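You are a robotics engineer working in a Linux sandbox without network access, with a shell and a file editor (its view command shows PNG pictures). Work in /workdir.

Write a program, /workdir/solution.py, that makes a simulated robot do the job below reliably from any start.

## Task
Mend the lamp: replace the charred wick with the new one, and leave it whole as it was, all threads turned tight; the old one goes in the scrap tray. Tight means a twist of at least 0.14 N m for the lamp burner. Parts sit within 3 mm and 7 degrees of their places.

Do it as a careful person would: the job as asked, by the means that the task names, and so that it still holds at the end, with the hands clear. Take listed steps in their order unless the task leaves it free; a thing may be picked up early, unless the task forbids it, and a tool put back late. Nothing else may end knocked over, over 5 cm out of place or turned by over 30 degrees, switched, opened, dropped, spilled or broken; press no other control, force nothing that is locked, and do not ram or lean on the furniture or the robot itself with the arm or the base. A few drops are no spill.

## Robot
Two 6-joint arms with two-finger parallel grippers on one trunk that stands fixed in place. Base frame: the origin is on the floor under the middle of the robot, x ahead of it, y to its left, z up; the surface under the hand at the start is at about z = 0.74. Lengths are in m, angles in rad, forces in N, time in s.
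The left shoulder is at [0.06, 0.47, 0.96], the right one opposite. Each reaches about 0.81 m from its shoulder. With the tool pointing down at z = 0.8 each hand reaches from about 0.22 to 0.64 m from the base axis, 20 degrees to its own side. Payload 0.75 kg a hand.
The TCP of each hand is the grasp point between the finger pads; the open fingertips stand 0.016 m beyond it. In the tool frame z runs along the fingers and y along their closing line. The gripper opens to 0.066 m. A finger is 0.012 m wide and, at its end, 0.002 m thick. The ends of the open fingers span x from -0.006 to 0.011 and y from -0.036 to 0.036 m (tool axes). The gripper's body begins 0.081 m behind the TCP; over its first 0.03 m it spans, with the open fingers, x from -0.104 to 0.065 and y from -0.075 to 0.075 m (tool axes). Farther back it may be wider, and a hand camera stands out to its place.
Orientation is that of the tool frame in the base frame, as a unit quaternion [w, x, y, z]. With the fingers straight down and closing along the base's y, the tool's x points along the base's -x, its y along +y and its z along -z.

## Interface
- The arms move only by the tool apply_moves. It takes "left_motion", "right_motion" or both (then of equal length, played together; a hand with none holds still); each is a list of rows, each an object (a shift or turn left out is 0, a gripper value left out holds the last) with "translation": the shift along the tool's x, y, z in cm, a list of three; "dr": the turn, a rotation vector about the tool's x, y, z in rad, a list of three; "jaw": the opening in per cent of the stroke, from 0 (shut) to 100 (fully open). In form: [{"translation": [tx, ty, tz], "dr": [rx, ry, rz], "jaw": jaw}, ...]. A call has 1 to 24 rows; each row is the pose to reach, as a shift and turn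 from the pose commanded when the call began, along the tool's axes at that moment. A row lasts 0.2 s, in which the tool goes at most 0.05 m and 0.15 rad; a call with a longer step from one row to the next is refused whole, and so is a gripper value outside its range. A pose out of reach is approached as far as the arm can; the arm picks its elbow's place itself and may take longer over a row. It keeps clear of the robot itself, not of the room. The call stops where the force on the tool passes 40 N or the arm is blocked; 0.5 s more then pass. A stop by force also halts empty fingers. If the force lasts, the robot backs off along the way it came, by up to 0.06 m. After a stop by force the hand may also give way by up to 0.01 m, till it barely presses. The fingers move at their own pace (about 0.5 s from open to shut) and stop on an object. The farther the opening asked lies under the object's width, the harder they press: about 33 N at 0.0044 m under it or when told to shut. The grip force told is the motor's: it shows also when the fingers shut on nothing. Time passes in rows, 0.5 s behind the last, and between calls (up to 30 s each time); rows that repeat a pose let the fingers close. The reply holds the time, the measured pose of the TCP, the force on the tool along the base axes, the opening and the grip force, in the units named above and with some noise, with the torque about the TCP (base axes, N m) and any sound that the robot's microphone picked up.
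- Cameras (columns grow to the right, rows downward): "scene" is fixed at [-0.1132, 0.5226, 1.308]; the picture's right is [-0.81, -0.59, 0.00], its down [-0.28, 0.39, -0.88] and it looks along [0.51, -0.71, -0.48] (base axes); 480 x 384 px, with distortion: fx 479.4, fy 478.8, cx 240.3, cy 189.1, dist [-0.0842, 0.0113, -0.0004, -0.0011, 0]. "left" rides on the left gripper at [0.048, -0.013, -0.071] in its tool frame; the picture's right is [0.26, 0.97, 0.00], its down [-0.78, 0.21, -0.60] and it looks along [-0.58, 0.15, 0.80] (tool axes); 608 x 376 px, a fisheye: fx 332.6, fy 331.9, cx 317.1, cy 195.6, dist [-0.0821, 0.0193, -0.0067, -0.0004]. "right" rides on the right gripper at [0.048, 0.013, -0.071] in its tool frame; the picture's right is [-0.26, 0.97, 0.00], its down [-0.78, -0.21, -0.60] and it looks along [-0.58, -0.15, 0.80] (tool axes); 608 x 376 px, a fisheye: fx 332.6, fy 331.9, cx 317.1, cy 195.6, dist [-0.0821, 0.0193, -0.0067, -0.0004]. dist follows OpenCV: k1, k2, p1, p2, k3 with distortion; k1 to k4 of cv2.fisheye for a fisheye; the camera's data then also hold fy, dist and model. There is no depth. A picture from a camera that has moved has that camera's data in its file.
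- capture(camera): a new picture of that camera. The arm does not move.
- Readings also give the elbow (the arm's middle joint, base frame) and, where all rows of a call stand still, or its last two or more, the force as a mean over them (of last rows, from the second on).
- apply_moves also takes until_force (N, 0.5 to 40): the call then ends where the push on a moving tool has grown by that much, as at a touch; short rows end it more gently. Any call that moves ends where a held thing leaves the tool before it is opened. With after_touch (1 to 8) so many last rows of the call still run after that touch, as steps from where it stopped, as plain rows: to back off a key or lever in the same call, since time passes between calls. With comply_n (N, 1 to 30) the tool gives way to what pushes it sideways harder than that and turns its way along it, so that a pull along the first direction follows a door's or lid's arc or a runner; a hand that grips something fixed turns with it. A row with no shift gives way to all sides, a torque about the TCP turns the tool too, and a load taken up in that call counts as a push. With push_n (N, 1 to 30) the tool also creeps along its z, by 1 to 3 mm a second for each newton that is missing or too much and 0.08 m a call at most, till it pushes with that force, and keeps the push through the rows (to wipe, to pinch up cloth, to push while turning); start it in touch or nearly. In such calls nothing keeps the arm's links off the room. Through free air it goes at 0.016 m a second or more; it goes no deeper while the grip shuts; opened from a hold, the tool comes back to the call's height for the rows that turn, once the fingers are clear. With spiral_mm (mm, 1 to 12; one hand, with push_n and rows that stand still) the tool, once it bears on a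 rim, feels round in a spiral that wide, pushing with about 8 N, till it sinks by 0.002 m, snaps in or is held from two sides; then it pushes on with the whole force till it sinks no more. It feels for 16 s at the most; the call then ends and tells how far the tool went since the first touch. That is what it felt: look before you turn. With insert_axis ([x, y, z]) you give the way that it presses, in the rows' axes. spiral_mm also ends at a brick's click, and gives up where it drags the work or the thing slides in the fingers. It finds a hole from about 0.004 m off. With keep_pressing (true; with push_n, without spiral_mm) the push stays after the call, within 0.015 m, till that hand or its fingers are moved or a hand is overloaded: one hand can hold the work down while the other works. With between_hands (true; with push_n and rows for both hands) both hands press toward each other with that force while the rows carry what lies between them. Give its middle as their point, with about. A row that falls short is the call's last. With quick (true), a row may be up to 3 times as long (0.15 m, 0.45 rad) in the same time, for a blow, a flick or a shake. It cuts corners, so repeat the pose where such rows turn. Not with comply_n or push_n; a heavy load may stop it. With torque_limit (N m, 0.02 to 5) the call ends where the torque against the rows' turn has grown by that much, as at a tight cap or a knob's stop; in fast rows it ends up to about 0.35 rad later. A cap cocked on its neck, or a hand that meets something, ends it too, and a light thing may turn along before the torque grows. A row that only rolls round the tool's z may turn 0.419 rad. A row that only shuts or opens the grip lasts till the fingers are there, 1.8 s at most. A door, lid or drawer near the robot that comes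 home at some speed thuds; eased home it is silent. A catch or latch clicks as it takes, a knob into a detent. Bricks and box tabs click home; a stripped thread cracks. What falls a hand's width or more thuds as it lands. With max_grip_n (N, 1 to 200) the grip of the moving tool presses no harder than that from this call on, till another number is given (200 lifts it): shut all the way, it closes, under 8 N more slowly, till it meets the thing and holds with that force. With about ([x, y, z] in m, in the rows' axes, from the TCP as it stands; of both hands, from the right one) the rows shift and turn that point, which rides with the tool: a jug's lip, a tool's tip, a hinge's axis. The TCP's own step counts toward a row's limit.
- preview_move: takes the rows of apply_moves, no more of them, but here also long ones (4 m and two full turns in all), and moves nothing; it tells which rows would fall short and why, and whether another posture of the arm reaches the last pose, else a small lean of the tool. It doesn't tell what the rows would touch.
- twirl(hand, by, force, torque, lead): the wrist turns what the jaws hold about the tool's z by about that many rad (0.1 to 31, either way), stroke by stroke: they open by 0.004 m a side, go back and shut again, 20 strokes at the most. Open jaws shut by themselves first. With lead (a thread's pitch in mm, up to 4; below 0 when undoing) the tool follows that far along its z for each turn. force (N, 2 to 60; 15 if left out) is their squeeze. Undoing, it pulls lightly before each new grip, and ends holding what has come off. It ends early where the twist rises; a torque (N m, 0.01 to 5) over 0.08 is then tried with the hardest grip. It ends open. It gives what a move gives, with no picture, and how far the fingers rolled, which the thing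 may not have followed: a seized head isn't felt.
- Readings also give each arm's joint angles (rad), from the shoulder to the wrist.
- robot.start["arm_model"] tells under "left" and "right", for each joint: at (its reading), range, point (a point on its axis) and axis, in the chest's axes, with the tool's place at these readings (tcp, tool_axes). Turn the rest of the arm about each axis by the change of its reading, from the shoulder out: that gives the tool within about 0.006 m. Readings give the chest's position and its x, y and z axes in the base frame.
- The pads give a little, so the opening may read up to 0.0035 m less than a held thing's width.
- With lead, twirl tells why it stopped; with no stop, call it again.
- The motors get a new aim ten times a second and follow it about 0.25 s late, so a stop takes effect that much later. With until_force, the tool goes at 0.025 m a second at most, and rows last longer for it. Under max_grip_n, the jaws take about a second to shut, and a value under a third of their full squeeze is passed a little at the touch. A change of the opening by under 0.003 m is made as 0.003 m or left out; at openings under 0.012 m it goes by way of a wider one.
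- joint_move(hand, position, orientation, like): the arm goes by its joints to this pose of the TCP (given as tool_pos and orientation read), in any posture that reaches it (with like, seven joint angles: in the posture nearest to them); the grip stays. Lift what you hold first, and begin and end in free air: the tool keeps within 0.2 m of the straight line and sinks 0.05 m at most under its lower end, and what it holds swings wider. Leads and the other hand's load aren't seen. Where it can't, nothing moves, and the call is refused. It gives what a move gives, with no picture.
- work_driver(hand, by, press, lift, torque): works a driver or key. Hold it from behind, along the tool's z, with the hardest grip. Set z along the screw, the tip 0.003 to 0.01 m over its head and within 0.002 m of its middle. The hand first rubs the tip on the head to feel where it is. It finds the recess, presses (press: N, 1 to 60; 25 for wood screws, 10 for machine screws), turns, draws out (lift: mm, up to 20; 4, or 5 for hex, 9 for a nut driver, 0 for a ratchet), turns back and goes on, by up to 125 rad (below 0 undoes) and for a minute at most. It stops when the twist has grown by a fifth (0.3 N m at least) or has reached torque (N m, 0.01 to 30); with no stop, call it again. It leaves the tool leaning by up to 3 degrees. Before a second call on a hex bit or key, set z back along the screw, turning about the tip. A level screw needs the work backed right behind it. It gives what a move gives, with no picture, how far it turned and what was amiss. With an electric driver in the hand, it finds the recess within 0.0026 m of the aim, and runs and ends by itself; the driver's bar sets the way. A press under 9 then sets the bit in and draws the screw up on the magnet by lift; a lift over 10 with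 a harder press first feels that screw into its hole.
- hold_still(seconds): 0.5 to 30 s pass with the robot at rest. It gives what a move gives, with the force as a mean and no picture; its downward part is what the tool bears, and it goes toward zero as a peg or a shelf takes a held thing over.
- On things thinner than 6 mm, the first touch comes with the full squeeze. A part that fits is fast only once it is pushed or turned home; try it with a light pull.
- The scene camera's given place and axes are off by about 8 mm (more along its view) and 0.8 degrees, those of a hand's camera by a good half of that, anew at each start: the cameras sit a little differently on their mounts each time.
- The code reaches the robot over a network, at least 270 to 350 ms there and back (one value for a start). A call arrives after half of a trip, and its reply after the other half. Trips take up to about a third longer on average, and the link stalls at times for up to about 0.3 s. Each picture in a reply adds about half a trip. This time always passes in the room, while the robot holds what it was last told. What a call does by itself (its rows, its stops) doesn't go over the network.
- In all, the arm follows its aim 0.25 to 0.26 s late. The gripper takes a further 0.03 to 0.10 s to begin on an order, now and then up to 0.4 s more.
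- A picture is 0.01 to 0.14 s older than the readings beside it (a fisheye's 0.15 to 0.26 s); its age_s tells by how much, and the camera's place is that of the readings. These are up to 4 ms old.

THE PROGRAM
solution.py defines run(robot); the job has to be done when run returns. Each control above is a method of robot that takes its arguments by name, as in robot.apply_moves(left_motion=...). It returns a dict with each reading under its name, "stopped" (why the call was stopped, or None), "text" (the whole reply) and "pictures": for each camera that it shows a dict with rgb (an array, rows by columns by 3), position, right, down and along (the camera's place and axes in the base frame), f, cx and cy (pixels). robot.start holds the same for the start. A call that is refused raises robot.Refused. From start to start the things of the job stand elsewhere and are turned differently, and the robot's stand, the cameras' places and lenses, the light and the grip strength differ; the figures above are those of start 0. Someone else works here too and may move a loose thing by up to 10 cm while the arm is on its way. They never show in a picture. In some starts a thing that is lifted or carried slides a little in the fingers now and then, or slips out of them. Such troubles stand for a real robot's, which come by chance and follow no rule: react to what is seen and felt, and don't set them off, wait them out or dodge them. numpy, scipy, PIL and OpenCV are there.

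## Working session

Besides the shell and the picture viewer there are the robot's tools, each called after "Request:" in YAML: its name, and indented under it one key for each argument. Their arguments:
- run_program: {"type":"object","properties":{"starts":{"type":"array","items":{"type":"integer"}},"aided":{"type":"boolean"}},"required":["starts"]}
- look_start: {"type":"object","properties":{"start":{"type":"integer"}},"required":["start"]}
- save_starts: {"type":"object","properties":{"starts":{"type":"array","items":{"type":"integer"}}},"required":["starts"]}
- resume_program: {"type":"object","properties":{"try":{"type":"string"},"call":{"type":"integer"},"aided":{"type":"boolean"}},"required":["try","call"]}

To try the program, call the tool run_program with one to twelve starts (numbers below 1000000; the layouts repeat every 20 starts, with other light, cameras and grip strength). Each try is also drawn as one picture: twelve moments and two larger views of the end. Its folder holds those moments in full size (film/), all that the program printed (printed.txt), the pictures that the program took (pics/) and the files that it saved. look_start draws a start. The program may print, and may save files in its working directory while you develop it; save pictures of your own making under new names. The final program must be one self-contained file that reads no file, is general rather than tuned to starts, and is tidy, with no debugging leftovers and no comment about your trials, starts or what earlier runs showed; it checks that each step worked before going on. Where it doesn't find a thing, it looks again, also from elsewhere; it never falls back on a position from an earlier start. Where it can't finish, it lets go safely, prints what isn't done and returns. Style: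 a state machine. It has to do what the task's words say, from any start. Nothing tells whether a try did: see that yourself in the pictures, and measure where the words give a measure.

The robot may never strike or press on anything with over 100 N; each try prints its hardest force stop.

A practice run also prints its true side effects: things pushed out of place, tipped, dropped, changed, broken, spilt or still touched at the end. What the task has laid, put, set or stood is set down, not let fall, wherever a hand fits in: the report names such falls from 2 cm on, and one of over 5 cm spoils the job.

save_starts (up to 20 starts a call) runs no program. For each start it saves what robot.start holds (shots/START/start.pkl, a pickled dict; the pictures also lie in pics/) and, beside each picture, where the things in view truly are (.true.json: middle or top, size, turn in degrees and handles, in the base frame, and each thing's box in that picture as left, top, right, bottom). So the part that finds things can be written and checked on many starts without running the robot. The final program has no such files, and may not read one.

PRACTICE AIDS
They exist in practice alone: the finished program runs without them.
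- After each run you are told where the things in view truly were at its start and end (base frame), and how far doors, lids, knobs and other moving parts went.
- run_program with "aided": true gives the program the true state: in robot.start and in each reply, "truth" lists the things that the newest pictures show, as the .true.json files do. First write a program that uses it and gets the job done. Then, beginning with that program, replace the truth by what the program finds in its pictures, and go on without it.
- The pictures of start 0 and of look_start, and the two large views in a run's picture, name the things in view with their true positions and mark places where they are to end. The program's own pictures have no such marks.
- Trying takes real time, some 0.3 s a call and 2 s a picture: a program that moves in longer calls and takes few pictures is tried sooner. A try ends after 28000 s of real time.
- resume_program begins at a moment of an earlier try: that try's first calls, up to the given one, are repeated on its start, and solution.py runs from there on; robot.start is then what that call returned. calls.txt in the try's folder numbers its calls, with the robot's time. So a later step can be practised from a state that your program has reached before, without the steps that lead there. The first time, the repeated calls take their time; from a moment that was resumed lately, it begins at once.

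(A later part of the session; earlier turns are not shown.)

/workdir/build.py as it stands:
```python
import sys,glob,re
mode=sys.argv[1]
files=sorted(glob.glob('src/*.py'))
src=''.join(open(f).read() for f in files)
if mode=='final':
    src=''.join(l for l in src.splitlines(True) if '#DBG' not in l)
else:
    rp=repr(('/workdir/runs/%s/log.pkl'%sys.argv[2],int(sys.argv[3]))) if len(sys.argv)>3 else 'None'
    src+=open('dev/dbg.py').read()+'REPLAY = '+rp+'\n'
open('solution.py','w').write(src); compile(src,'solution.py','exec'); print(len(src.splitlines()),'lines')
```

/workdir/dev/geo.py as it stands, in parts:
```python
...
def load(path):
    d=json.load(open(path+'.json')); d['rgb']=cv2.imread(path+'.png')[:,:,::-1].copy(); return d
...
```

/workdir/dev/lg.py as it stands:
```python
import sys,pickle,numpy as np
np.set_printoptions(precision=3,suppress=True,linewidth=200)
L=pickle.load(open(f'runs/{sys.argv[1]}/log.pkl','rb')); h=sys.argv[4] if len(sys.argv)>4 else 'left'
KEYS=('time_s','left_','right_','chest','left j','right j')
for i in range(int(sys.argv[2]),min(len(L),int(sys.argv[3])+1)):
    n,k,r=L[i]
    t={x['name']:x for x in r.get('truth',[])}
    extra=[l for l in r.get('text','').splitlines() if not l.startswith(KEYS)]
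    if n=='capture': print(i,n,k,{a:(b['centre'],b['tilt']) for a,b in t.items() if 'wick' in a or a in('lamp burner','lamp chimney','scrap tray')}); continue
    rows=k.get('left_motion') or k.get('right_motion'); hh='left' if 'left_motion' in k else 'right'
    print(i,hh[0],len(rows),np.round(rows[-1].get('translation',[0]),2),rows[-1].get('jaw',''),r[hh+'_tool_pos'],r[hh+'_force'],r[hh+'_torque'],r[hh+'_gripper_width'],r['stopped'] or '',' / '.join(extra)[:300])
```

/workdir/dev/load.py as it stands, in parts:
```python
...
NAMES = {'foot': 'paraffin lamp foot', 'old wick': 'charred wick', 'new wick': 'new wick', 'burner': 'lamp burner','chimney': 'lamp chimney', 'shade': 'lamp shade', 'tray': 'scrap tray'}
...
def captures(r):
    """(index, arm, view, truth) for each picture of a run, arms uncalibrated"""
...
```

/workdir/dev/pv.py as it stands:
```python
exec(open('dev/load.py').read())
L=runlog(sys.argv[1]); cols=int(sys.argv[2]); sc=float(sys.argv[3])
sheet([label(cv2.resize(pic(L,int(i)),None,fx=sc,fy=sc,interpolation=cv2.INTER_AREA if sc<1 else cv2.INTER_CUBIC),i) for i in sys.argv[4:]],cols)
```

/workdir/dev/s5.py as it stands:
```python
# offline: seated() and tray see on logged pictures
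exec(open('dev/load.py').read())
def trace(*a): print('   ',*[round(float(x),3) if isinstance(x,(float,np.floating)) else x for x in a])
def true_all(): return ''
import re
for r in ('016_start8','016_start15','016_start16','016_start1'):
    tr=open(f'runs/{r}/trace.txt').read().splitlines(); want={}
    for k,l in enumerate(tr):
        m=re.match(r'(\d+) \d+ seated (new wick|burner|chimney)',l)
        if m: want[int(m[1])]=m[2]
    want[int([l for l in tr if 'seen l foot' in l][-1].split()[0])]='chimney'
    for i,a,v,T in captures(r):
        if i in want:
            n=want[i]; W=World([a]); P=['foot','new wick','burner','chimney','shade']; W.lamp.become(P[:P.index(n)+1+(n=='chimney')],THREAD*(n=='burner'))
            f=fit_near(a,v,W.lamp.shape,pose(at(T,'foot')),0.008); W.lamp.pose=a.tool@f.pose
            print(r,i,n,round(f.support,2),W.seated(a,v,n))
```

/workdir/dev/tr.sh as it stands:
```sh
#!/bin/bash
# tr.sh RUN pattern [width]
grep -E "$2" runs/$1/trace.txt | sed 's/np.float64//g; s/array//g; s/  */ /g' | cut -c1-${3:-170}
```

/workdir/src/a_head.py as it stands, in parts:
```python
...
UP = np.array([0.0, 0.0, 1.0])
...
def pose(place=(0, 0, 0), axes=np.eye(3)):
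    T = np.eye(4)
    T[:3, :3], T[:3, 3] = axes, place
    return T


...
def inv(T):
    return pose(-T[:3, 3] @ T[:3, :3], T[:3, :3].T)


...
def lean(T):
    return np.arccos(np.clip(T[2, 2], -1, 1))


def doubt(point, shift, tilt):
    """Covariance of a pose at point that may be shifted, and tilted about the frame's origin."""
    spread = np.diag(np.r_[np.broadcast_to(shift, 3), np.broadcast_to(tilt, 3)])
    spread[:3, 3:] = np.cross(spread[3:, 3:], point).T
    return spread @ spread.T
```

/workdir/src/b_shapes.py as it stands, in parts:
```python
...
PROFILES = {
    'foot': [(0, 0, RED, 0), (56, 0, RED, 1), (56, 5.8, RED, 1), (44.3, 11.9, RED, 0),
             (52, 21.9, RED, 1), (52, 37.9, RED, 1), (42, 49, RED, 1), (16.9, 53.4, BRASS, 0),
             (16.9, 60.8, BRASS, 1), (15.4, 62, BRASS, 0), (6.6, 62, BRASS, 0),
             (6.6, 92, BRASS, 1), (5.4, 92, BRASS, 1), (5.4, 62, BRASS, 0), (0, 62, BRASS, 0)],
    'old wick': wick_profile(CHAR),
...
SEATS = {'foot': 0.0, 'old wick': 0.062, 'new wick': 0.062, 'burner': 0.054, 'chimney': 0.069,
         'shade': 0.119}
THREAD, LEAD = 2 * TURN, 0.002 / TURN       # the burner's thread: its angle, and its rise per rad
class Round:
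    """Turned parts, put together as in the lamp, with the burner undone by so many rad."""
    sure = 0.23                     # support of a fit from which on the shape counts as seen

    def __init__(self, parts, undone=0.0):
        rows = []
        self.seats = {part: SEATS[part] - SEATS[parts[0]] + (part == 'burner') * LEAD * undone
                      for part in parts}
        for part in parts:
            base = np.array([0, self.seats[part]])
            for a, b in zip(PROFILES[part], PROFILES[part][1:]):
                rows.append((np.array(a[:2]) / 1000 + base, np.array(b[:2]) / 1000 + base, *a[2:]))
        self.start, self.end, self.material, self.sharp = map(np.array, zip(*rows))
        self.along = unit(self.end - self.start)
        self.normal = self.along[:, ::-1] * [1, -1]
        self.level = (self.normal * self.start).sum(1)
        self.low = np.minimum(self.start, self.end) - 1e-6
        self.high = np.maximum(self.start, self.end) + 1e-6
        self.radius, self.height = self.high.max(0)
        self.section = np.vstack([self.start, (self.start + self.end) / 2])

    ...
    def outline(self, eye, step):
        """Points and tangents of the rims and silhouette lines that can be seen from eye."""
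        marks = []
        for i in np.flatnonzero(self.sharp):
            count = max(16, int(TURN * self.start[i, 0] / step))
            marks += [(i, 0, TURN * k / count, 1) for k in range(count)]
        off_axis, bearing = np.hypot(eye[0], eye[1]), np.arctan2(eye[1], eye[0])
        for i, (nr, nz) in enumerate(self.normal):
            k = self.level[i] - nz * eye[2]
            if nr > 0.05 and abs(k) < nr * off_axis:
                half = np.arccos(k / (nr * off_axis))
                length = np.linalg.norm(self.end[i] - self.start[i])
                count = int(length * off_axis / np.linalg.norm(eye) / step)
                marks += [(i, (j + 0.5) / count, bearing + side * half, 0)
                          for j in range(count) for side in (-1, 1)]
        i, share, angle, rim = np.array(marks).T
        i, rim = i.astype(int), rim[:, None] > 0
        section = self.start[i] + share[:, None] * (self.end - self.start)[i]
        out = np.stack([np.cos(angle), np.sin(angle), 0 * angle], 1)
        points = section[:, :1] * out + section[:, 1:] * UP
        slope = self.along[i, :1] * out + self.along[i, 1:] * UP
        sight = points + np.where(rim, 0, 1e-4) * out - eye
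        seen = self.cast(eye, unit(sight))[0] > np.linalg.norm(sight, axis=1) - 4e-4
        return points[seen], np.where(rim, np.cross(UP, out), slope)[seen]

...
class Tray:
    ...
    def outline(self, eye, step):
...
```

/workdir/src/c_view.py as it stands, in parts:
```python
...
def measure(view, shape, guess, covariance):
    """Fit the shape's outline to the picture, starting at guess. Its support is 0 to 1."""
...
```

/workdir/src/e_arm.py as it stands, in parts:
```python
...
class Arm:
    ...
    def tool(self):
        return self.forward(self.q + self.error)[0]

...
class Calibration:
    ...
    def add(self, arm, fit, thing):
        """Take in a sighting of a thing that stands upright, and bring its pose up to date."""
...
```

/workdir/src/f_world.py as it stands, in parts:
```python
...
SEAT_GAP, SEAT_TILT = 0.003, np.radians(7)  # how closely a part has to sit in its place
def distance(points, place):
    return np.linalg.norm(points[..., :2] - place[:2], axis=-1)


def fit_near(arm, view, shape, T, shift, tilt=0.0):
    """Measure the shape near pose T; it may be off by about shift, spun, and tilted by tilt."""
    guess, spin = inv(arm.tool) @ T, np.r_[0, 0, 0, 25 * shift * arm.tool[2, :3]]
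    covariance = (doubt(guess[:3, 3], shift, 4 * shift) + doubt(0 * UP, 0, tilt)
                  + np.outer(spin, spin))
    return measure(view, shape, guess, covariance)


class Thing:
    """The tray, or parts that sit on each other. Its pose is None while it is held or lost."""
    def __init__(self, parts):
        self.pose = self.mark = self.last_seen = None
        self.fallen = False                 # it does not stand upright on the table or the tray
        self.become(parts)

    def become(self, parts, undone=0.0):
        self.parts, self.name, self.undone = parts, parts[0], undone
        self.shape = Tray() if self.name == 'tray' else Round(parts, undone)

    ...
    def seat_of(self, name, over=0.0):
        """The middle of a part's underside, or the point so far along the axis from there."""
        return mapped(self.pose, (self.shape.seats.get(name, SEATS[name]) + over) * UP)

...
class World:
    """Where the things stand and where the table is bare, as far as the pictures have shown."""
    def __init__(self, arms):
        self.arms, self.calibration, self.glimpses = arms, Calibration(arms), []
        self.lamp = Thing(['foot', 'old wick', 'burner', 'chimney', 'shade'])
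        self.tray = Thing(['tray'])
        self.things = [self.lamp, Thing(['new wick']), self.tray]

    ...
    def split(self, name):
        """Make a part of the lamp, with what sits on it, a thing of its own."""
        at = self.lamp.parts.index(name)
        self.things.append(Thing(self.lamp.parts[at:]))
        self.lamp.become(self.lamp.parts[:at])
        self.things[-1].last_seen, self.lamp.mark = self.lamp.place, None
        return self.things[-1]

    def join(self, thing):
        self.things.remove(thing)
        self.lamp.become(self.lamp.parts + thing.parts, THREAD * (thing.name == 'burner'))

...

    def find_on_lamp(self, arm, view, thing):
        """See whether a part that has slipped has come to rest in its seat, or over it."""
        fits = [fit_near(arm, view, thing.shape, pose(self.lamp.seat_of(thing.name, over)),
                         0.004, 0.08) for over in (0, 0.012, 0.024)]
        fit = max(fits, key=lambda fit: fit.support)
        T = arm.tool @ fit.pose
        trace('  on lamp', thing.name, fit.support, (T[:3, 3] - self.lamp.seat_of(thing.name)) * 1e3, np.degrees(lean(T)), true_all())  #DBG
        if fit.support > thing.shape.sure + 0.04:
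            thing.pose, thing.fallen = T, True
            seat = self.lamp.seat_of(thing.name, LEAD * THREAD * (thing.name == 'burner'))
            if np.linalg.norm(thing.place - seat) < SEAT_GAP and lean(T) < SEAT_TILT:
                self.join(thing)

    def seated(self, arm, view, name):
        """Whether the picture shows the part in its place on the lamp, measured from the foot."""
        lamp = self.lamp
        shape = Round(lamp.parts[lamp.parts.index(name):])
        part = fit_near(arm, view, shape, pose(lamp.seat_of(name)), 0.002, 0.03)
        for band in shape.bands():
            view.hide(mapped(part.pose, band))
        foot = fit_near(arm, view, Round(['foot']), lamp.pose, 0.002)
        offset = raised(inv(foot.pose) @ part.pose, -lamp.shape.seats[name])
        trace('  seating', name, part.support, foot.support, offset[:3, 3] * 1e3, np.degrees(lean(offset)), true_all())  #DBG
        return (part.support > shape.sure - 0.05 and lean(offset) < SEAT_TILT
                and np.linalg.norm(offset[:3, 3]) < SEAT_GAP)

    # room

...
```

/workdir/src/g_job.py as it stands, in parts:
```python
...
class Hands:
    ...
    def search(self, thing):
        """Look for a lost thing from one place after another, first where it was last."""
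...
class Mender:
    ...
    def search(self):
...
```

```bash
cd /workdir && python3 - <<'EOF'
def sub(f,a,b,cnt=1):
    s=open(f).read(); assert s.count(a)>=1,(f,a); open(f,'w').write(s.replace(a,b,cnt))
f='src/b_shapes.py'
sub(f,'''    """Turned parts, put together as in the lamp, with the burner undone by so many rad."""
''','''    """Turned parts, put together as in the lamp, with the burner undone by so many rad.

    The parts in among hide them and form their background, but add nothing to the outline.
    """
''')
sub(f,'''    def __init__(self, parts, undone=0.0):
        rows = []
        self.seats = {part: SEATS[part] - SEATS[parts[0]] + (part == 'burner') * LEAD * undone
                      for part in parts}
        for part in parts:
            base = np.array([0, self.seats[part]])
            for a, b in zip(PROFILES[part], PROFILES[part][1:]):
                rows.append((np.array(a[:2]) / 1000 + base, np.array(b[:2]) / 1000 + base, *a[2:]))
        self.start, self.end, self.material, self.sharp = map(np.array, zip(*rows))
''','''    def __init__(self, parts, undone=0.0, among=()):
        rows = []
        self.seats = {part: seat - SEATS[parts[0]] + (part == 'burner') * LEAD * undone
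                      for part, seat in SEATS.items()}
        for part in [*parts, *among]:
            corners = np.array(PROFILES[part])[:, :2] / 1000 + (0, self.seats[part])
            for a, b, (_, _, material, sharp) in zip(corners, corners[1:], PROFILES[part]):
                rows.append((a, b, material, sharp, part in parts))
        self.start, self.end, self.material, self.sharp, self.own = map(np.array, zip(*rows))
''')
sub(f,"np.flatnonzero(self.sharp)","np.flatnonzero(self.sharp * self.own)")
sub(f,"if nr > 0.05 and abs(k)","if self.own[i] and nr > 0.05 and abs(k)")
f='src/f_world.py'
sub(f,"(self.shape.seats.get(name, SEATS[name]) + over)","(self.shape.seats[name] + over)")
s=open(f).read()
a=s.index('    def find_on_lamp'); b=s.index('    # room')
s=s[:a]+'''    def find_on_lamp(self, arm, view, thing):
        """See whether a part that has slipped has come to rest in its seat, or over it."""
        shape = Round(thing.parts, among=self.lamp.parts)
        seats = [self.lamp.seat_of(thing.name, LEAD * THREAD * (thing.name == 'burner') + over)
                 for over in (0, 0.01, 0.02, 0.03)]
        fit = max([fit_near(arm, view, shape, pose(seat), 0.003, 0.08) for seat in seats],
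                  key=lambda fit: fit.support)
        T = arm.tool @ fit.pose
        trace('  on lamp', thing.name, fit.support, (T[:3, 3] - seats[0]) * 1e3, np.degrees(lean(T)), true_all())  #DBG
        if fit.support > shape.sure:
            thing.pose, thing.fallen = T, True
            if np.linalg.norm(thing.place - seats[0]) < SEAT_GAP and lean(T) < SEAT_TILT:
                self.join(thing)

    def seated(self, arm, view, name):
        """Whether the picture shows the part in its place, as measured from the parts below."""
        lamp, at = self.lamp, self.lamp.parts.index(name)
        below, above = lamp.parts[:at], lamp.parts[at:]
        base = fit_near(arm, view, Round(below, lamp.undone, above), lamp.pose, 0.002)
        seat = base.pose @ pose(lamp.shape.seats[name] * UP)
        part = measure(view, Round(above, among=below), seat, doubt(0 * UP, 0.002, 0.04))
        offset = inv(seat) @ part.pose
        trace('  seating', name, part.support, base.support, offset[:3, 3] * 1e3, np.degrees(lean(offset)), true_all())  #DBG
        return (part.support > Round.sure - 0.05 and lean(offset) < SEAT_TILT
                and np.linalg.norm(offset[:3, 3]) < SEAT_GAP)

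'''+s[b:]
open(f,'w').write(s)
EOF
python3 dev/s5.py
cat > dev/s6.py <<'EOF'
# offline: find_on_lamp with the part there / not there
exec(open('dev/load.py').read())
def trace(*a): print('   ',*[round(float(x),3) if isinstance(x,(float,np.floating)) else x for x in a],end='')
def true_all(): return ''
for r in ('016_start8','016_start15','016_start16','016_start1'):
    seen=set()
    for i,a,v,T in captures(r):
        if a.name!='left' or NAMES['foot'] not in T or a.width<0.03: continue
        f0=at(T,'foot')
        if distance(a.tool[:3,3],f0)>0.17 or a.tool[2,3]>1.0: continue
        P=['foot']+[n for n in ('old wick','new wick','burner','chimney','shade') if NAMES[n] in T and distance(at(T,n),f0)<.004 and abs(at(T,n)[2]-f0[2]-SEATS[n])<.006]
        key=(tuple(P),round(a.tool[2,3]/0.04))
        if key in seen or a.width<0.043: continue
        seen.add(key)
        W=World([a]); W.lamp.become(P); f=fit_near(a,v,W.lamp.shape,pose(f0),0.008)
        if f.support<.25: continue
        W.lamp.pose=a.tool@f.pose; W.lamp.pose[:3,:3]=np.eye(3)
        nxt={'foot':['old wick'],'old wick':['burner'],'new wick':['burner'],'burner':['chimney','shade']}.get(P[-1])
        print(r[4:],i,P[-1],round(a.tool[2,3],2),end='')
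        if nxt: print(' ABSENT',end=''); t=Thing(nxt); W.things.append(t); W.find_on_lamp(a,v,t)
        if len(P)>1:
            k=len(P)-1-(P[-1]=='shade'); W.lamp.become(P[:k]); print(' THERE',end=''); t=Thing(P[k:]); W.things.append(t); W.find_on_lamp(a,v,t)
        print()
EOF
python3 dev/s6.py
```

```text
      seating new wick 0.443 0.445 [0.3  0.28 0.4 ] 0.199 
016_start8 256 new wick 0.39 True
      seating burner 0.35 0.467 [ 0.15 -0.34 -0.32] 0.165 
016_start8 292 burner 0.4 True
      seating chimney 0.45 0.0 [0.01 0.01 0.  ] 0.012 
016_start8 402 chimney 0.46 True
      seating chimney 0.507 0.41 [-0.55  0.23  0.22] 0.261 
016_start8 405 chimney 0.44 True
      seating new wick 0.369 0.417 [-0.33  0.4   0.53] 0.608 
016_start15 406 new wick 0.38 True
      seating burner 0.282 0.431 [ 0.13 -0.48 -0.28] 0.281 
016_start15 451 burner 0.32 True
      seating chimney 0.382 0.0 [ 0.04 -0.01 -0.01] 0.018 
016_start15 566 chimney 0.38 True
      seating chimney 0.483 0.302 [-0.16  0.34  0.09] 0.243 
016_start15 569 chimney 0.34 True
      seating new wick 0.477 0.427 [ 0.45 -0.04  0.46] 0.228 
016_start16 195 new wick 0.4 True
      seating burner 0.329 0.394 [-0.18 -0.38 -0.02] 0.462 
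016_start16 230 burner 0.34 True
      seating chimney 0.387 0.0 [ 0.06 -0.07 -0.  ] 0.057 
016_start16 329 chimney 0.38 True
      seating chimney 0.484 0.342 [-0.37  0.52  0.33] 0.204 
016_start16 332 chimney 0.37 True
      seating new wick 0.511 0.449 [-0.03 -0.58  0.44] 0.275 
016_start1 220 new wick 0.43 True
      seating burner 0.3 0.37 [ 0.01 -0.02 -0.03] 0.732 
016_start1 281 burner 0.33 True
      seating chimney 0.432 0.0 [-0.   -0.04 -0.01] 0.034 
016_start1 380 chimney 0.43 True
      seating chimney 0.449 0.35 [-0.25  0.55  0.3 ] 0.176 
016_start1 383 chimney 0.37 True
start8 18 shade 0.98 THERE      on lamp chimney 0.438 [-1.77 -3.21 -0.12] 3.118 
start8 39 burner 0.88 ABSENT      on lamp chimney 0.0 [0. 0. 0.] 0.0  THERE      on lamp burner 0.0 [0. 0. 0.] 0.0 
start8 50 burner 0.85 ABSENT      on lamp chimney 0.045 [ 4.88 -0.09 24.57] 3.59  THERE      on lamp burner 0.365 [-1.22 -2.49 -4.01] 2.68 
start8 115 old wick 0.8 ABSENT      on lamp burner 0.0 [-0. -0.  0.] 0.0  THERE      on lamp old wick 0.0 [-0. -0.  0.] 0.0 
start8 127 old wick 0.87 ABSENT      on lamp burner 0.08 [-4.75  1.04 -6.39] 4.9  THERE      on lamp old wick 0.482 [-2.1  -1.75  0.09] 2.849 
start8 256 new wick 0.86 ABSENT      on lamp burner 0.075 [-4.83  2.11 -7.02] 13.273  THERE      on lamp new wick 0.444 [-1.14 -2.26  0.27] 2.841 
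start8 260 new wick 0.81 ABSENT      on lamp burner 0.262 [-0.41 -2.9  -3.  ] 2.278  THERE      on lamp new wick 0.468 [-0.18 -1.1  -0.81] 2.144 
start8 277 new wick 0.88 ABSENT      on lamp burner 0.066 [-5.36 -2.92 -5.58] 5.897  THERE      on lamp new wick 0.397 [-1.16 -2.1  -0.66] 2.38 
start8 377 burner 0.9 ABSENT      on lamp chimney 0.115 [-2.34 -1.29 -0.47] 10.619  THERE      on lamp burner 0.396 [-0.68 -1.95 -3.47] 3.052 
start8 402 shade 0.96 THERE      on lamp chimney 0.454 [-1.9  -2.88 -0.08] 2.901 
start8 405 shade 0.93 THERE      on lamp chimney 0.512 [-2.78 -1.9   0.14] 2.876 
start15 18 shade 0.97 THERE      on lamp chimney 0.413 [-0.88 -1.1  -0.01] 1.255 
start15 22 shade 0.96 THERE      on lamp chimney 0.394 [-1.58 -1.05 -0.03] 1.607 
start15 149 burner 0.89 ABSENT      on lamp chimney 0.076 [0.5  1.76 6.35] 4.848  THERE      on lamp burner 0.332 [-1.85  0.1  -2.72] 1.768 
start15 162 burner 0.85 ABSENT      on lamp chimney 0.048 [-0.82  3.04  8.68] 2.868  THERE      on lamp burner 0.339 [-0.6  -0.91 -3.8 ] 1.078 
start15 235 old wick 0.81 ABSENT      on lamp burner 0.0 [-0. -0.  0.] 0.0  THERE      on lamp old wick 0.0 [-0. -0.  0.] 0.0 
start15 247 old wick 0.87 ABSENT      on lamp burner 0.076 [-7.86  0.8  -9.44] 9.929  THERE      on lamp old wick 0.408 [-1.47 -0.32 -0.38] 1.107 
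start15 406 new wick 0.86 ABSENT      on lamp burner 0.04 [ 2.42 -8.07 -0.79] 2.466  THERE      on lamp new wick 0.367 [-1.52 -0.1   0.47] 1.231 
start15 410 new wick 0.81 ABSENT      on lamp burner 0.0 [ 0. -0.  0.] 0.0  THERE      on lamp new wick 0.0 [0. 0. 0.] 0.0 
start15 451 burner 0.86 ABSENT      on lamp chimney 0.062 [-4.34 -1.51 25.37] 2.214  THERE      on lamp burner 0.287 [-0.96 -0.94 -0.  ] 0.947 
start15 566 shade 0.96 THERE      on lamp chimney 0.382 [-1.67 -1.29 -0.05] 1.801 
start15 569 shade 0.92 THERE      on lamp chimney 0.486 [-0.76  0.32 -0.1 ] 0.724 
start16 18 shade 0.97 THERE      on lamp chimney 0.365 [-1.61  2.54 -0.1 ] 2.742 
start16 24 shade 0.96 THERE      on lamp chimney 0.389 [-1.73  2.91 -0.09] 2.953 
start16 42 burner 0.89 ABSENT      on lamp chimney 0.0 [ 0.  0. -0.] 0.0  THERE      on lamp burner 0.354 [-1.97  2.49 -3.05] 2.045 
start16 55 burner 0.85 ABSENT      on lamp chimney 0.052 [ 1.28  8.17 17.91] 4.194  THERE      on lamp burner 0.313 [-1.38  2.04 -4.17] 2.793 
start16 106 old wick 0.8 ABSENT      on lamp burner 0.137 [ 0.08  1.45 -3.15] 3.269  THERE      on lamp old wick 0.234 [-0.06  0.77 -2.99] 3.657 
start16 118 old wick 0.87 ABSENT      on lamp burner 0.053 [ 3.21 -1.69  1.56] 2.038  THERE      on lamp old wick 0.33 [-1.6   3.05 -0.86] 2.022 
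start16 211 new wick 0.8 ABSENT      on lamp burner 0.151 [-0.1   1.06 -3.36] 3.681  THERE      on lamp new wick 0.237 [ 0.73  0.78 -1.31] 1.179 
start16 218 new wick 0.88 ABSENT      on lamp burner 0.085 [-4.08 -6.34 -1.14] 8.328  THERE      on lamp new wick 0.329 [-0.43  2.71 -0.86] 2.388 
start16 230 burner 0.86 ABSENT      on lamp chimney 0.15 [-0.95  7.62 35.05] 2.734  THERE      on lamp burner 0.334 [-1.42  2.24  0.15] 2.812 
start16 304 burner 0.91 ABSENT      on lamp chimney 0.055 [ 1.04 -1.58 11.83] 6.501  THERE      on lamp burner 0.347 [-1.51  2.52 -2.26] 4.119 
start16 329 shade 0.96 THERE      on lamp chimney 0.385 [-1.61  2.84 -0.09] 2.902 
start16 332 shade 0.93 THERE      on lamp chimney 0.479 [-0.81  3.86 -0.2 ] 2.829 
start1 18 shade 0.98 THERE      on lamp chimney 0.405 [ 2.64  2.41 -0.11] 3.147 
start1 37 burner 0.89 ABSENT      on lamp chimney 0.0 [0. 0. 0.] 0.0  THERE      on lamp burner 0.336 [ 0.85  2.2  -4.12] 3.281 
start1 48 burner 0.85 ABSENT      on lamp chimney 0.037 [-1.03 -2.17 30.69] 7.223  THERE      on lamp burner 0.349 [ 1.82  2.08 -3.96] 2.597 
start1 103 old wick 0.8 ABSENT      on lamp burner 0.144 [ 0.23  1.63 -1.99] 2.409  THERE      on lamp old wick 0.202 [-0.06  0.32 -0.97] 0.952 
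start1 232 new wick 0.8 ABSENT      on lamp burner 0.152 [ 0.35  1.3  -2.05] 3.305  THERE      on lamp new wick 0.265 [1.71 1.72 0.12] 1.013 
start1 239 new wick 0.89 ABSENT      on lamp burner 0.075 [-1.97 -7.98  1.48] 6.255  THERE      on lamp new wick 0.272 [2.07 2.28 0.25] 3.304 
start1 355 burner 0.91 ABSENT      on lamp chimney 0.09 [ 1.38  0.51 -0.66] 4.981  THERE      on lamp burner 0.277 [ 1.77  2.33 -3.68] 2.773 
start1 380 shade 0.96 THERE      on lamp chimney 0.43 [ 2.42  2.9  -0.11] 3.213 
start1 383 shade 0.93 THERE      on lamp chimney 0.441 [ 2.87  2.36 -0.19] 4.059 
```

```bash
cd /workdir && python3 build.py dev && python3 -m pyflakes solution.py 2>&1 | head
```

```text
1718 lines
python3.13: No module named pyflakes
```

Request:
run_program:
  starts: [23,2]
  aided: true

```text
start 23: the program ran to its end; ended at 573 s after 367 calls; force stops 0; side effects: none; picture: runs/018_start23/film.png
truly, at the start (base frame, m): new wick middle [0.333, 0.019, 0.756], turned 19.0 degrees; lamp chimney middle [0.46, 0.07, 0.872], turned -90.0 degrees; lamp shade middle [0.46, 0.07, 0.88], turned -90.0 degrees; lamp burner middle [0.46, 0.07, 0.81], turned -90.0 degrees; lamp scrap top [0.354, -0.076, 0.744], turned -22.0 degrees; paraffin lamp foot middle [0.46, 0.07, 0.786], turned -90.0 degrees; scrap tray middle [0.354, -0.076, 0.751], turned -22.0 degrees; leaflet middle [0.72, 0.026, 0.873], turned -71.0 degrees
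truly, at the end (base frame, m): lamp chimney middle [0.461, 0.073, 0.872], turned -88.0 degrees; lamp shade middle [0.461, 0.073, 0.88], turned -88.0 degrees; lamp burner middle [0.461, 0.072, 0.81], turned -177.0 degrees; charred wick middle [0.357, -0.077, 0.76], turned -109.0 degrees; lamp scrap top [0.354, -0.076, 0.744], turned -22.0 degrees; mould side middle [0.49, -0.418, 0.773], turned 180.0 degrees; mould side middle [0.49, -0.462, 0.773], turned 180.0 degrees; long divider middle [0.49, -0.509, 0.77], turned 0.0 degrees; clamping frame middle [0.402, -0.68, 0.757], turned -90.0 degrees; scrap tray middle [0.354, -0.076, 0.751], turned -22.0 degrees; paraffin lamp foot middle [0.461, 0.072, 0.786], turned -88.0 degrees
The lamp is mended.

start 2: the program ran to its end; ended at 538 s after 345 calls; force stops 0; side effects: none; picture: runs/018_start2/film.png
truly, at the start (base frame, m): new wick middle [0.34, 0.037, 0.756], turned -130.0 degrees; lamp chimney middle [0.36, 0.17, 0.872], turned -90.0 degrees; lamp shade middle [0.36, 0.17, 0.88], turned -90.0 degrees; lamp burner middle [0.36, 0.17, 0.81], turned -90.0 degrees; charred wick middle [0.36, 0.17, 0.818], turned -90.0 degrees; lamp scrap top [0.344, -0.07, 0.744], turned -58.0 degrees; scrap tray middle [0.344, -0.07, 0.751], turned -58.0 degrees; paraffin lamp foot middle [0.36, 0.17, 0.786], turned -90.0 degrees; mould side middle [0.39, -0.318, 0.773], turned 180.0 degrees; mould side middle [0.39, -0.362, 0.773], turned 180.0 degrees
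truly, at the end (base frame, m): new wick middle [0.361, 0.17, 0.818], turned -120.0 degrees; lamp chimney middle [0.361, 0.171, 0.872], turned -90.0 degrees; lamp shade middle [0.361, 0.171, 0.88], turned -90.0 degrees; lamp burner middle [0.36, 0.17, 0.81], turned -170.0 degrees; charred wick middle [0.346, -0.071, 0.76], turned -110.0 degrees; lamp scrap top [0.344, -0.071, 0.744], turned -58.0 degrees; mould side middle [0.39, -0.362, 0.773], turned 180.0 degrees; long divider middle [0.39, -0.409, 0.77], turned 0.0 degrees; mould side middle [0.39, -0.318, 0.773], turned 180.0 degrees; clamping frame middle [0.302, -0.58, 0.757], turned -90.0 degrees; mould base middle [0.47, -0.58, 0.748], turned -90.0 degrees; paraffin lamp foot middle [0.36, 0.17, 0.786], turned -90.0 degrees; scrap tray middle [0.344, -0.071, 0.751], turned -58.0 degrees; mould end middle [0.329, -0.757, 0.769], turned -90.0 degrees
The lamp is mended.
```

```bash
cd /workdir; for r in 018_start23 018_start2; do dev/tr.sh $r "closed|seating|scrapped|TROUBLE|tray|insert" 150; done; dev/tr.sh 018_start23 "lower" 75 | tail -28
```

```text
0 0 spotted tray 0 0.647 0.61 [403.57 -67.86] [354. -76.]
0 0 spotted tray 0 0.636 0.724 [396.43 -75. ] [354. -76.]
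0 0 seen l tray 0.724 36 moved [-19.29 4.06] res [ 1.42 -3.32 -3.83] [ 1.49 -0.17] err [23.14 5.06] mark 1
0 0 spotted tray 0 0.959 0.678 [353.57 -75. ] [354. -76.]
0 0 seen r tray 0.678 70 moved [10.2 -0.19] res [ 0.31 -0.05 -0.15] [-0.77 0.17] err [9.77 0.81] mark 1
7 20 spotted tray 0 0.956 0.796 [353.57 -75. ] [354. -76.]
7 20 seen r tray 0.796 80 moved [4.7 0.38] res [ 0.22 -0.07 -0.6 ] [-0.08 0.35] err [4.27 1.38] mark 1
11 32 spotted tray 0 0.706 0.651 [360.71 -75. ] [354. -76.]
11 32 seen l tray 0.651 39 moved [-13.57 4.35] res [ 1.57 -2.74 -3.8 ] [ 1.19 -0.25] err [-6.86 5.35] mark 3
42 80 closed chimney 0.034 [1.65 1.11 2.73] [1.07 1.58 2.75] lift -0.3 foot [460. 70. 740.] y-90.0 t0 | bur [0. 0. 0.] t0 y-90.0 | chi [1. 1. 0.] t1 |
78 129 closed burner 0.05 [ 0.77 -0.28 0.85] [0.66 0.1 1.66] lift 1.6 foot [460. 70. 740.] y-90.0 t0 | old [0. 0. 0.] t0 | bur [0. 0. 0.] t0 y-90.0
90 150 closed burner 0.051 [-0.02 0.26 0.8 ] [-1.35 0.39 -0.41] lift 0.5 foot [460. 70. 740.] y-90.0 t0 | old [0. 0. 0.] t0 | bur [0. 0. 2.] t0 y-167.
109 179 closed burner 0.05 [ 0.38 -0.64 0.6 ] [ 0.49 0.17 -1.58] lift -0.1 foot [461. 72. 740.] y-88.0 t0 | old [0. 0. 0.] t0 | bur [0. 0. 3.] t0 y117
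123 203 closed burner 0.051 [0.34 0.01 1.17] [-0.45 0.44 -0.04] lift -1.0 foot [461. 72. 740.] y-88.0 t0 | old [0. 0. 0.] t0 | bur [0. 0. 4.] t0 y41.0
149 242 closed old wick 0.02 [1.39 0.64 0.49] [ 0.7 0.14 -0.31] lift 0.5 foot [461. 72. 740.] y-88.0 t0 | old [0. 1. 0.] t0
156 252 seen l tray 0.727 114 moved [10.8 -5.92] res [ 1.34 -0.53 -1.21] [-0.29 0.38] err [ 3.94 -0.57] mark 3
160 258 seen l tray 0.667 115 moved [0.54 0.26] res [ 0.3 -0.19 -1.07] [0.07 0.07] err [ 4.48 -0.31] mark 3
169 269 scrapped foot [461. 72. 740.] t0 | old wick [357. -77. 744.] t0 | new wick [333. 19. 740.] t0 | burner [547. 247. 740.] t0 | chimney [380. 210
172 273 seen l tray 0.765 95 moved [-0.19 -0.35] res [ 0.75 -0.42 -1.17] [-0.38 0.29] err [ 4.29 -0.67] mark 3
187 295 closed new wick 0.019 [ 2.11 1.77 -1.07] [ 2.2 1.46 -0.89] lift -0.2 foot [461. 72. 740.] y-88.0 t0
206 319 insert new wick yaw 0.0 foot [461. 72. 740.] y-88.0 t0 | new [ 0. 0. 35.] t1
214 329 seating new wick 0.413 0.436 [0.25 0.43 0.4 ] 0.446 foot [461. 72. 740.] y-88.0 t0 | new [0. 1. 0.] t0
231 353 closed burner 0.051 [0.15 0.21 0.93] [0.35 0.25 0.23] lift -0.8 foot [461. 72. 740.] y-88.0 t0 | new [0. 1. 0.] t0
249 378 insert burner yaw 0.0 foot [461. 72. 740.] y-88.0 t0 | new [0. 1. 0.] t0 | bur [-1. 1. 32.] t0 y-175.0
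257 389 seating burner 0.355 0.439 [-0.1 -0.41 -0.2 ] 0.202 foot [461. 72. 740.] y-88.0 t0 | new [0. 1. 0.] t0 | bur [0. 0. 4.] t0 y-175.0
273 412 closed burner 0.05 [ 0.52 -0.28 -0.28] [0.29 0.17 0.18] lift 2.2 foot [461. 72. 740.] y-88.0 t0 | new [0. 1. 0.] t0 | bur [0. 0. 4.] t0 y-175.
295 450 closed burner 0.051 [-0.51 0.47 -0.01] [-0.15 0.77 -1.17] lift 0.4 foot [461. 72. 740.] y-88.0 t0 | new [0. 1. 0.] t0 | bur [0. 0. 2.] t0 y-10
317 488 closed burner 0.05 [0.91 0.34 1.89] [ 0.08 0.3 -0.33] lift 0.4 foot [461. 72. 740.] y-88.0 t0 | new [0. 1. 0.] t0 | bur [0. 0. 1.] t0 y-27.0
331 510 seating burner 0.352 0.431 [-0.08 -0.49 -0.2 ] 0.272 foot [461. 72. 740.] y-88.0 t0 | new [0. 1. 0.] t0 | bur [0. 0. 0.] t0 y-177.0
342 528 closed chimney 0.034 [-0.72 1.24 -0.45] [-1.11 0.95 -0.76] lift 0.6 foot [461. 72. 740.] y-88.0 t0 | new [0. 1. 0.] t0 | bur [0. 0. 0.] t0 y-1
351 542 insert chimney yaw 0.0 foot [461. 72. 740.] y-88.0 t0 | new [0. 1. 0.] t0 | bur [0. 0. 0.] t0 y-177.0 | chi [ 0. 1. 18.] t0 | sha [ 0. 1. 17.]
361 555 seating chimney 0.496 0.387 [0.06 0.87 0.79] 0.15 foot [461. 72. 740.] y-88.0 t0 | new [0. 1. 0.] t0 | bur [0. 0. 0.] t0 y-177.0 | chi [0. 1. 
365 567 seen r tray 0.759 109 moved [1.44 1.5 ] res [ 0.6 -0.06 -0.9 ] [-0.27 0.53] err [5.73 0.83] mark 3
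367 573 END foot [461. 72. 740.] y-88.0 t0 | new [0. 1. 0.] t0 | bur [0. 0. 0.] t0 y-177.0 | chi [0. 1. 0.] t0 | sha [0. 1. 0.] t0 foot [461. 72. 740.
0 0 spotted tray 0 0.944 0.801 [339.29 -67.86] [344. -70.]
0 0 seen r tray 0.801 72 moved [2.07 1.38] res [-0.12 0.08 1.01] [-0.37 0.02] err [-2.64 3.53] mark 2
4 13 spotted tray 0 0.635 0.685 [332.14 -82.14] [344. -70.]
4 13 seen r tray 0.685 31 moved [ 6.34 14.25] res [-2.19 -2.71 6.15] [ 0.78 -0.69] err [-5.51 2.11] mark 2
7 19 spotted tray 0 0.943 0.792 [339.29 -67.86] [344. -70.]
7 19 seen r tray 0.792 80 moved [-1.11 0.47] res [-0.02 -0.01 -0.05] [ 0.11 -0.06] err [-5.82 2.61] mark 2
11 30 spotted tray 0 0.68 0.719 [360.71 -60.71] [344. -70.]
11 30 seen l tray 0.719 40 moved [-20.05 -10.55] res [-0.59 0.86 1.54] [0.77 0.44] err [-3.33 -1.26] mark 2
27 58 closed chimney 0.033 [-0.6 1.05 -0.12] [-0.22 0.79 -0.46] lift 0.2 foot [360. 170. 740.] y-90.0 t0 | old [0. 0. 0.] t0 | bur [0. 0. 0.] t0 y-90.
61 104 closed burner 0.05 [0.61 0.69 0.06] [0.26 0.25 0.35] lift -0.1 foot [360. 170. 740.] y-90.0 t0 | old [0. 0. 0.] t0 | bur [0. 0. 0.] t0 y-90.0
73 125 closed burner 0.051 [ 0.44 0.35 -0.32] [-0.2 0.35 0. ] lift 0.2 foot [360. 170. 740.] y-90.0 t0 | old [0. 0. 0.] t0 | bur [0. 0. 2.] t0 y-163.0
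85 146 closed burner 0.051 [0.79 0.27 0.23] [0.62 0.5 0.22] lift 0.1 foot [360. 170. 740.] y-90.0 t0 | old [0. 0. 0.] t0 | bur [0. 0. 3.] t0 y124.0
97 166 closed burner 0.05 [0.58 0.98 0.24] [-0.34 0.45 0.26] lift -0.2 foot [360. 170. 740.] y-90.0 t0 | old [0. 0. 0.] t0 | bur [0. 0. 4.] t0 y50.0
132 213 closed old wick 0.02 [0.79 0.06 0.66] [ 0.65 -0.14 0.54] lift -0.5 foot [360. 170. 740.] y-90.0 t0 | old [0. 1. 0.] t0
139 223 seen l tray 0.503 124 moved [0.21 3.15] res [ 9.33 -6.32 -26.29] [ 1.69 -1.78] err [-3.12 1.89] mark 7
143 229 seen l tray 0.683 126 moved [ 0.57 -3.44] res [-0.04 -0.08 -0.25] [0.09 0.09] err [-2.55 -1.55] mark 7
148 234 seen l tray 0.739 121 moved [ 0.07 -0.09] res [ 0.03 -0. -0.22] [ 0.14 -0.23] err [-2.48 -1.64] mark 7
156 244 scrapped foot [360. 170. 740.] t0 | old wick [346. -71. 744.] t0 | new wick [340. 37. 740.] t0 | burner [343. 299. 740.] t0 | chimney [516. 20
159 249 seen l tray 0.794 101 moved [ 0.46 -0.3 ] res [ 0.75 -0.26 -1.23] [-0.03 -0.01] err [-2.01 -0.95] mark 7
176 272 closed new wick 0.02 [ 0.56 -0.26 0.48] [ 1.45 -0.36 0.86] lift 0.3 foot [360. 170. 740.] y-90.0 t0
191 292 insert new wick yaw 0.0 foot [360. 170. 740.] y-90.0 t0 | new [ 0. 1. 33.] t0
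199 302 seating new wick 0.462 0.469 [0.32 0.37 0.25] 0.305 foot [360. 170. 740.] y-90.0 t0 | new [0. 1. 0.] t0
210 318 closed burner 0.05 [ 1.28 -0.02 0.66] [ 1.27 -0.36 0.59] lift 0.9 foot [360. 170. 740.] y-90.0 t0 | new [0. 1. 0.] t0
219 330 insert burner yaw 0.0 foot [360. 170. 740.] y-90.0 t0 | new [0. 1. 0.] t0 | bur [ 0. 1. 33.] t1 y-168.0
227 339 seating burner 0.358 0.406 [-0.01 -0.09 -0.29] 0.647 foot [360. 170. 740.] y-90.0 t0 | new [1. 0. 0.] t0 | bur [0. 0. 4.] t0 y-168.0
248 368 closed burner 0.05 [ 0.19 0.85 -0.1 ] [ 0.13 0.77 -1.44] lift -0.5 foot [360. 170. 740.] y-90.0 t0 | new [1. 0. 0.] t0 | bur [0. 0. 4.] t0 y-1
269 407 closed burner 0.05 [-0.09 0.69 0.25] [-0.01 0.95 -0.77] lift 0.0 foot [360. 170. 740.] y-90.0 t0 | new [1. 0. 0.] t0 | bur [0. 0. 3.] t0 y-65.
290 444 closed burner 0.05 [0.46 0.11 0.22] [0.13 0.95 0.01] lift 0.5 foot [360. 170. 740.] y-90.0 t0 | new [1. 0. 0.] t0 | bur [0. 0. 1.] t0 y36.0
305 469 seating burner 0.314 0.381 [-0.25 -0.12 -0.41] 0.517 foot [360. 170. 740.] y-90.0 t0 | new [1. 0. 0.] t0 | bur [0. 0. 0.] t0 y-170.0
318 491 closed chimney 0.033 [ 0.26 0.75 -1.15] [-0.87 0.4 -2.49] lift 0.6 foot [360. 170. 740.] y-90.0 t0 | new [1. 0. 0.] t0 | bur [0. 0. 0.] t0 y-1
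329 508 insert chimney yaw 0.0 foot [360. 170. 740.] y-90.0 t0 | new [1. 0. 0.] t0 | bur [0. 0. 0.] t0 y-170.0 | chi [ 1. 1. 20.] t0 | sha [ 1. 1. 20.
339 521 seating chimney 0.474 0.414 [-0.03 0.61 0.19] 0.389 foot [360. 170. 740.] y-90.0 t0 | new [1. 0. 0.] t0 | bur [0. 0. 0.] t0 y-170.0 | chi [1. 
343 532 seen r tray 0.71 112 moved [-0.54 0.15] res [-0.13 -0.11 -0.2 ] [0.26 0.37] err [-2.55 -0.8 ] mark 7
345 538 END foot [360. 170. 740.] y-90.0 t0 | new [1. 0. 0.] t0 | bur [0. 0. 0.] t0 y-170.0 | chi [1. 1. 0.] t0 | sha [1. 1. 0.] t0 foot [360. 170. 74
49 91 lower 5.0 height 1.729 off [ 0.6 1.05 -0.22] lift 1.1 foot [460. 70. 
50 92 lower 3.0 height 0.114 off [1.15 0.61 1.15] lift 4.0 foot [460. 70. 7
51 93 lower 3.0 height 0.075 off [ 2.18 -0.21 4.25] lift 8.2 foot [460. 70.
132 218 lower 5.0 height 0.596 off [-2.02 -2.22 -1.21] lift 2.8 foot [461. 
133 220 lower 3.0 height -0.558 off [-1.57 -2.36 0.61] lift 5.6 foot [461. 
134 220 lower 3.0 height -0.772 off [-1.56 -2.42 3.4 ] lift 8.2 foot [461. 
162 262 lower 5.0 height 6.671 off [ 2.1 -1.11 0.8 ] lift 2.4 foot [461. 72
163 263 lower 3.0 height 5.826 off [ 2.41 -1.6 3. ] lift 3.3 foot [461. 72.
164 264 lower 3.0 height 4.157 off [ 2.46 -1.48 4.35] lift 4.4 foot [461. 7
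165 265 lower 3.0 height 3.779 off [ 2.79 -1.73 7. ] lift 6.6 foot [461. 72
207 322 lower 10.0 height 87.654 off [ 0.73 -0.54 0.73] lift 3.1 foot [461.
208 323 lower 24.0 height 63.135 off [ 0.56 -0.3 0.21] lift 4.2 foot [461. 
209 324 lower 3.0 height 62.198 off [ 0.46 -0.28 2.27] lift 7.5 foot [461. 
210 325 lower 3.0 height 62.017 off [ 0.78 -0.61 5.11] lift 8.2 foot [461. 
250 381 lower 10.0 height 77.446 off [1.29 0.91 0.51] lift 1.6 foot [461. 7
251 383 lower 19.0 height 60.39 off [1.13 0.79 2.49] lift 4.5 foot [461. 72
252 384 lower 3.0 height 57.361 off [ 0.39 -0.06 2.51] lift 4.7 foot [461. 
253 385 lower 3.0 height 57.292 off [ 0.44 -0.11 5.44] lift 8.0 foot [461. 
352 544 lower 10.0 height 76.945 off [ 0.63 0.08 -0.97] lift 2.1 foot [461.
353 545 lower 7.0 height 70.179 off [ 0.56 0.06 -0.74] lift 2.6 foot [461. 
354 546 lower 3.0 height 69.481 off [ 1.73 -0.49 1.62] lift 10.0 foot [461.
355 547 lower 3.0 height 69.419 off [ 2. -0.78 4.66] lift 10.4 foot [461. 7
```

```bash
cd /workdir && awk '$1>=78 && $1<=112' runs/018_start23/trace.txt | grep -v settle | sed 's/  */ /g' | cut -c1-170; python3 dev/lg.py 018_start23 88 94 | cut -c1-150; python3 dev/pv.py 018_start2 2 1 139 143 148 159; for r in 018_start23 018_start2; do grep -c settle runs/$r/trace.txt;  grep -c "hover miss" runs/$r/trace.txt; done
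```

```text
78 129 closed burner 0.05 [ 0.77 -0.28 0.85] [0.66 0.1 1.66] lift 1.6 foot [460. 70. 740.] y-90.0 t0 | old [0. 0. 0.] t0 | bur [0. 0. 0.] t0 y-90.0
79 133 stroke 0.145 -0.2 [-0.52 -0.1 1.38] foot [460. 70. 740.] y-90.0 t0 | old [0. 0. 0.] t0 | bur [0. 0. 2.] t0 y-166.0
83 141 idle twist -0.138
87 145 seen l foot 0.404 798 moved [-0.22 0.16] res [-0.19 0.08 -0.33] [-0. 0.01] err [4.66 1.13] mark 5
87 145 hover miss [-0.39 0.08 1.08] [-0.04 0.3 0.16]
90 150 closed burner 0.051 [-0.02 0.26 0.8 ] [-1.35 0.39 -0.41] lift 0.5 foot [460. 70. 740.] y-90.0 t0 | old [0. 0. 0.] t0 | bur [0. 0. 2.] t0 y-167.0
91 154 stroke 0.143 0.5 [2.35 3.48 1.09] foot [461. 72. 740.] y-88.0 t0 | old [0. 0. 0.] t0 | bur [0. 0. 3.] t0 y117.0
95 162 idle twist -0.113
99 166 seen l foot 0.411 794 moved [0.63 2.2 ] res [ 0.01 -0.01 -0.26] [-0.04 0.01] err [4.29 1.33] mark 6
99 166 hover miss [-0.12 -1.83 0.52] [ 0.16 -0.06 -0.15]
106 175 seen l foot 0.411 801 moved [-0.2 0.13] res [-0.17 0.1 -0.29] [-0. 0.] err [4.1 1.46] mark 6
106 175 hover miss [-0.45 -0.28 -0.42] [-0.02 -0.01 0.47]
109 179 closed burner 0.05 [ 0.38 -0.64 0.6 ] [ 0.49 0.17 -1.58] lift -0.1 foot [461. 72. 740.] y-88.0 t0 | old [0. 0. 0.] t0 | bur [0. 0. 3.] t0 y117.0
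110 184 stroke 0.1 0.3 [ 0.31 -0.18 1.03] foot [461. 72. 740.] y-88.0 t0 | old [0. 0. 0.] t0 | bur [0. 0. 4.] t1 y41.0
88 l 4 [ 0.12 -0.02  2.93]  [0.4603, 0.0743, 0.8248] [0.5, -2.1, 3.2] [0.03, 0.14, -0.07] 0.0658  
89 l 1 [ 0.07  0.42 -1.11]  [0.4592, 0.0746, 0.8235] [-1.3, 0.7, -0.8] [0.1, 0.03, 0.03] 0.0658  
90 l 1 [0] 0.0 [0.4589, 0.0744, 0.8237] [-0.4, 1.4, 0.5] [0.13, -0.05, 0.06] 0.0505  
91 l 19 [0]  [0.4613, 0.078, 0.8248] [0.9, 1.0, 0.5] [0.18, 0.0, -0.15] 0.0505  
92 l 1 [ 0.    0.01 -0.31]  [0.4614, 0.078, 0.8248] [2.7, -2.7, -1.3] [0.07, -0.28, -0.15] 0.0505  
93 l 1 [0] 100.0 [0.4614, 0.0773, 0.8269] [-7.1, 7.2, -1.0] [-0.05, -0.17, -0.11] 0.0655  
94 l 3 [ 0.16  0.05 -4.47]  [0.4612, 0.077, 0.8606] [0.2, 0.5, -5.1] [-0.12, -0.01, -0.09] 0.0655  
49
20
37
19
```

View /workdir/view/a.png

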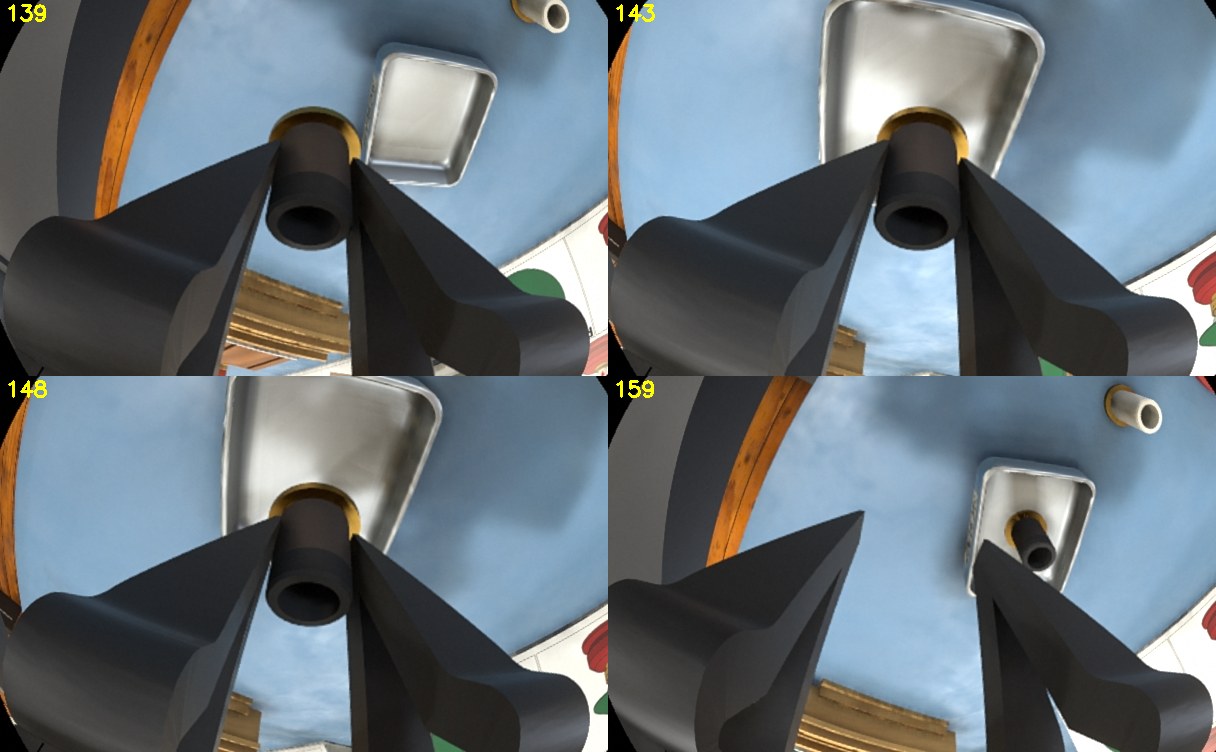

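```bash
cd /workdir && python3 - <<'EOF'
def sub(f,a,b,cnt=1):
    s=open(f).read(); assert s.count(a)>=1,(f,a); open(f,'w').write(s.replace(a,b,cnt))
f='src/f_world.py'
sub(f,'''    guess, spin = inv(arm.tool) @ T, np.r_[0, 0, 0, 25 * shift * arm.tool[2, :3]]
    covariance = (doubt(guess[:3, 3], shift, 4 * shift) + doubt(0 * UP, 0, tilt)
                  + np.outer(spin, spin))
    return measure(view, shape, guess, covariance)
''','''    covariance = (doubt((T - arm.tool)[:3, 3], [shift, shift, min(shift, 0.004)], 4 * shift)
                  + doubt(0 * UP, 0, [tilt, tilt, 25 * shift]))
    turn = np.kron(np.eye(2), arm.tool[:3, :3])
    return measure(view, shape, inv(arm.tool) @ T, turn.T @ covariance @ turn)
''')
EOF
python3 build.py dev; cat > dev/sum.sh <<'EOF'
#!/bin/bash
# sum.sh RUNPREFIX : troubles, slides and end state of each run
for d in runs/$1*; do echo "== $d $(tail -1 $d/printed.txt)"; grep -E "TROUBLE|stopped|out of reach" $d/trace.txt | sed 's/ foot \[.*//' | cut -c1-130 | head -${2:-8}
python3 - $d <<'PY'
import re,sys
last=None
for l in open(sys.argv[1]+'/trace.txt'):
    if 'closed' in l: last=None
    m=re.search(r"in hand (.*?) ([0-9.]+) (\d+) \[(.*?)\] \[(.*?)\] moved \[(.*?)\]",l)
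    if m:
        mv=[float(x) for x in m[6].split()]
        if last==m[1] and max(map(abs,mv))>2 or float(m[2])<0.26: print('   slide',l.split()[0],m[1],m[2],m[3],'['+' '.join(m[4].split())+']',m[5].split(),'moved',mv)
        last=m[1]
PY
done
EOF
chmod +x dev/sum.sh
```

```text
1718 lines
```

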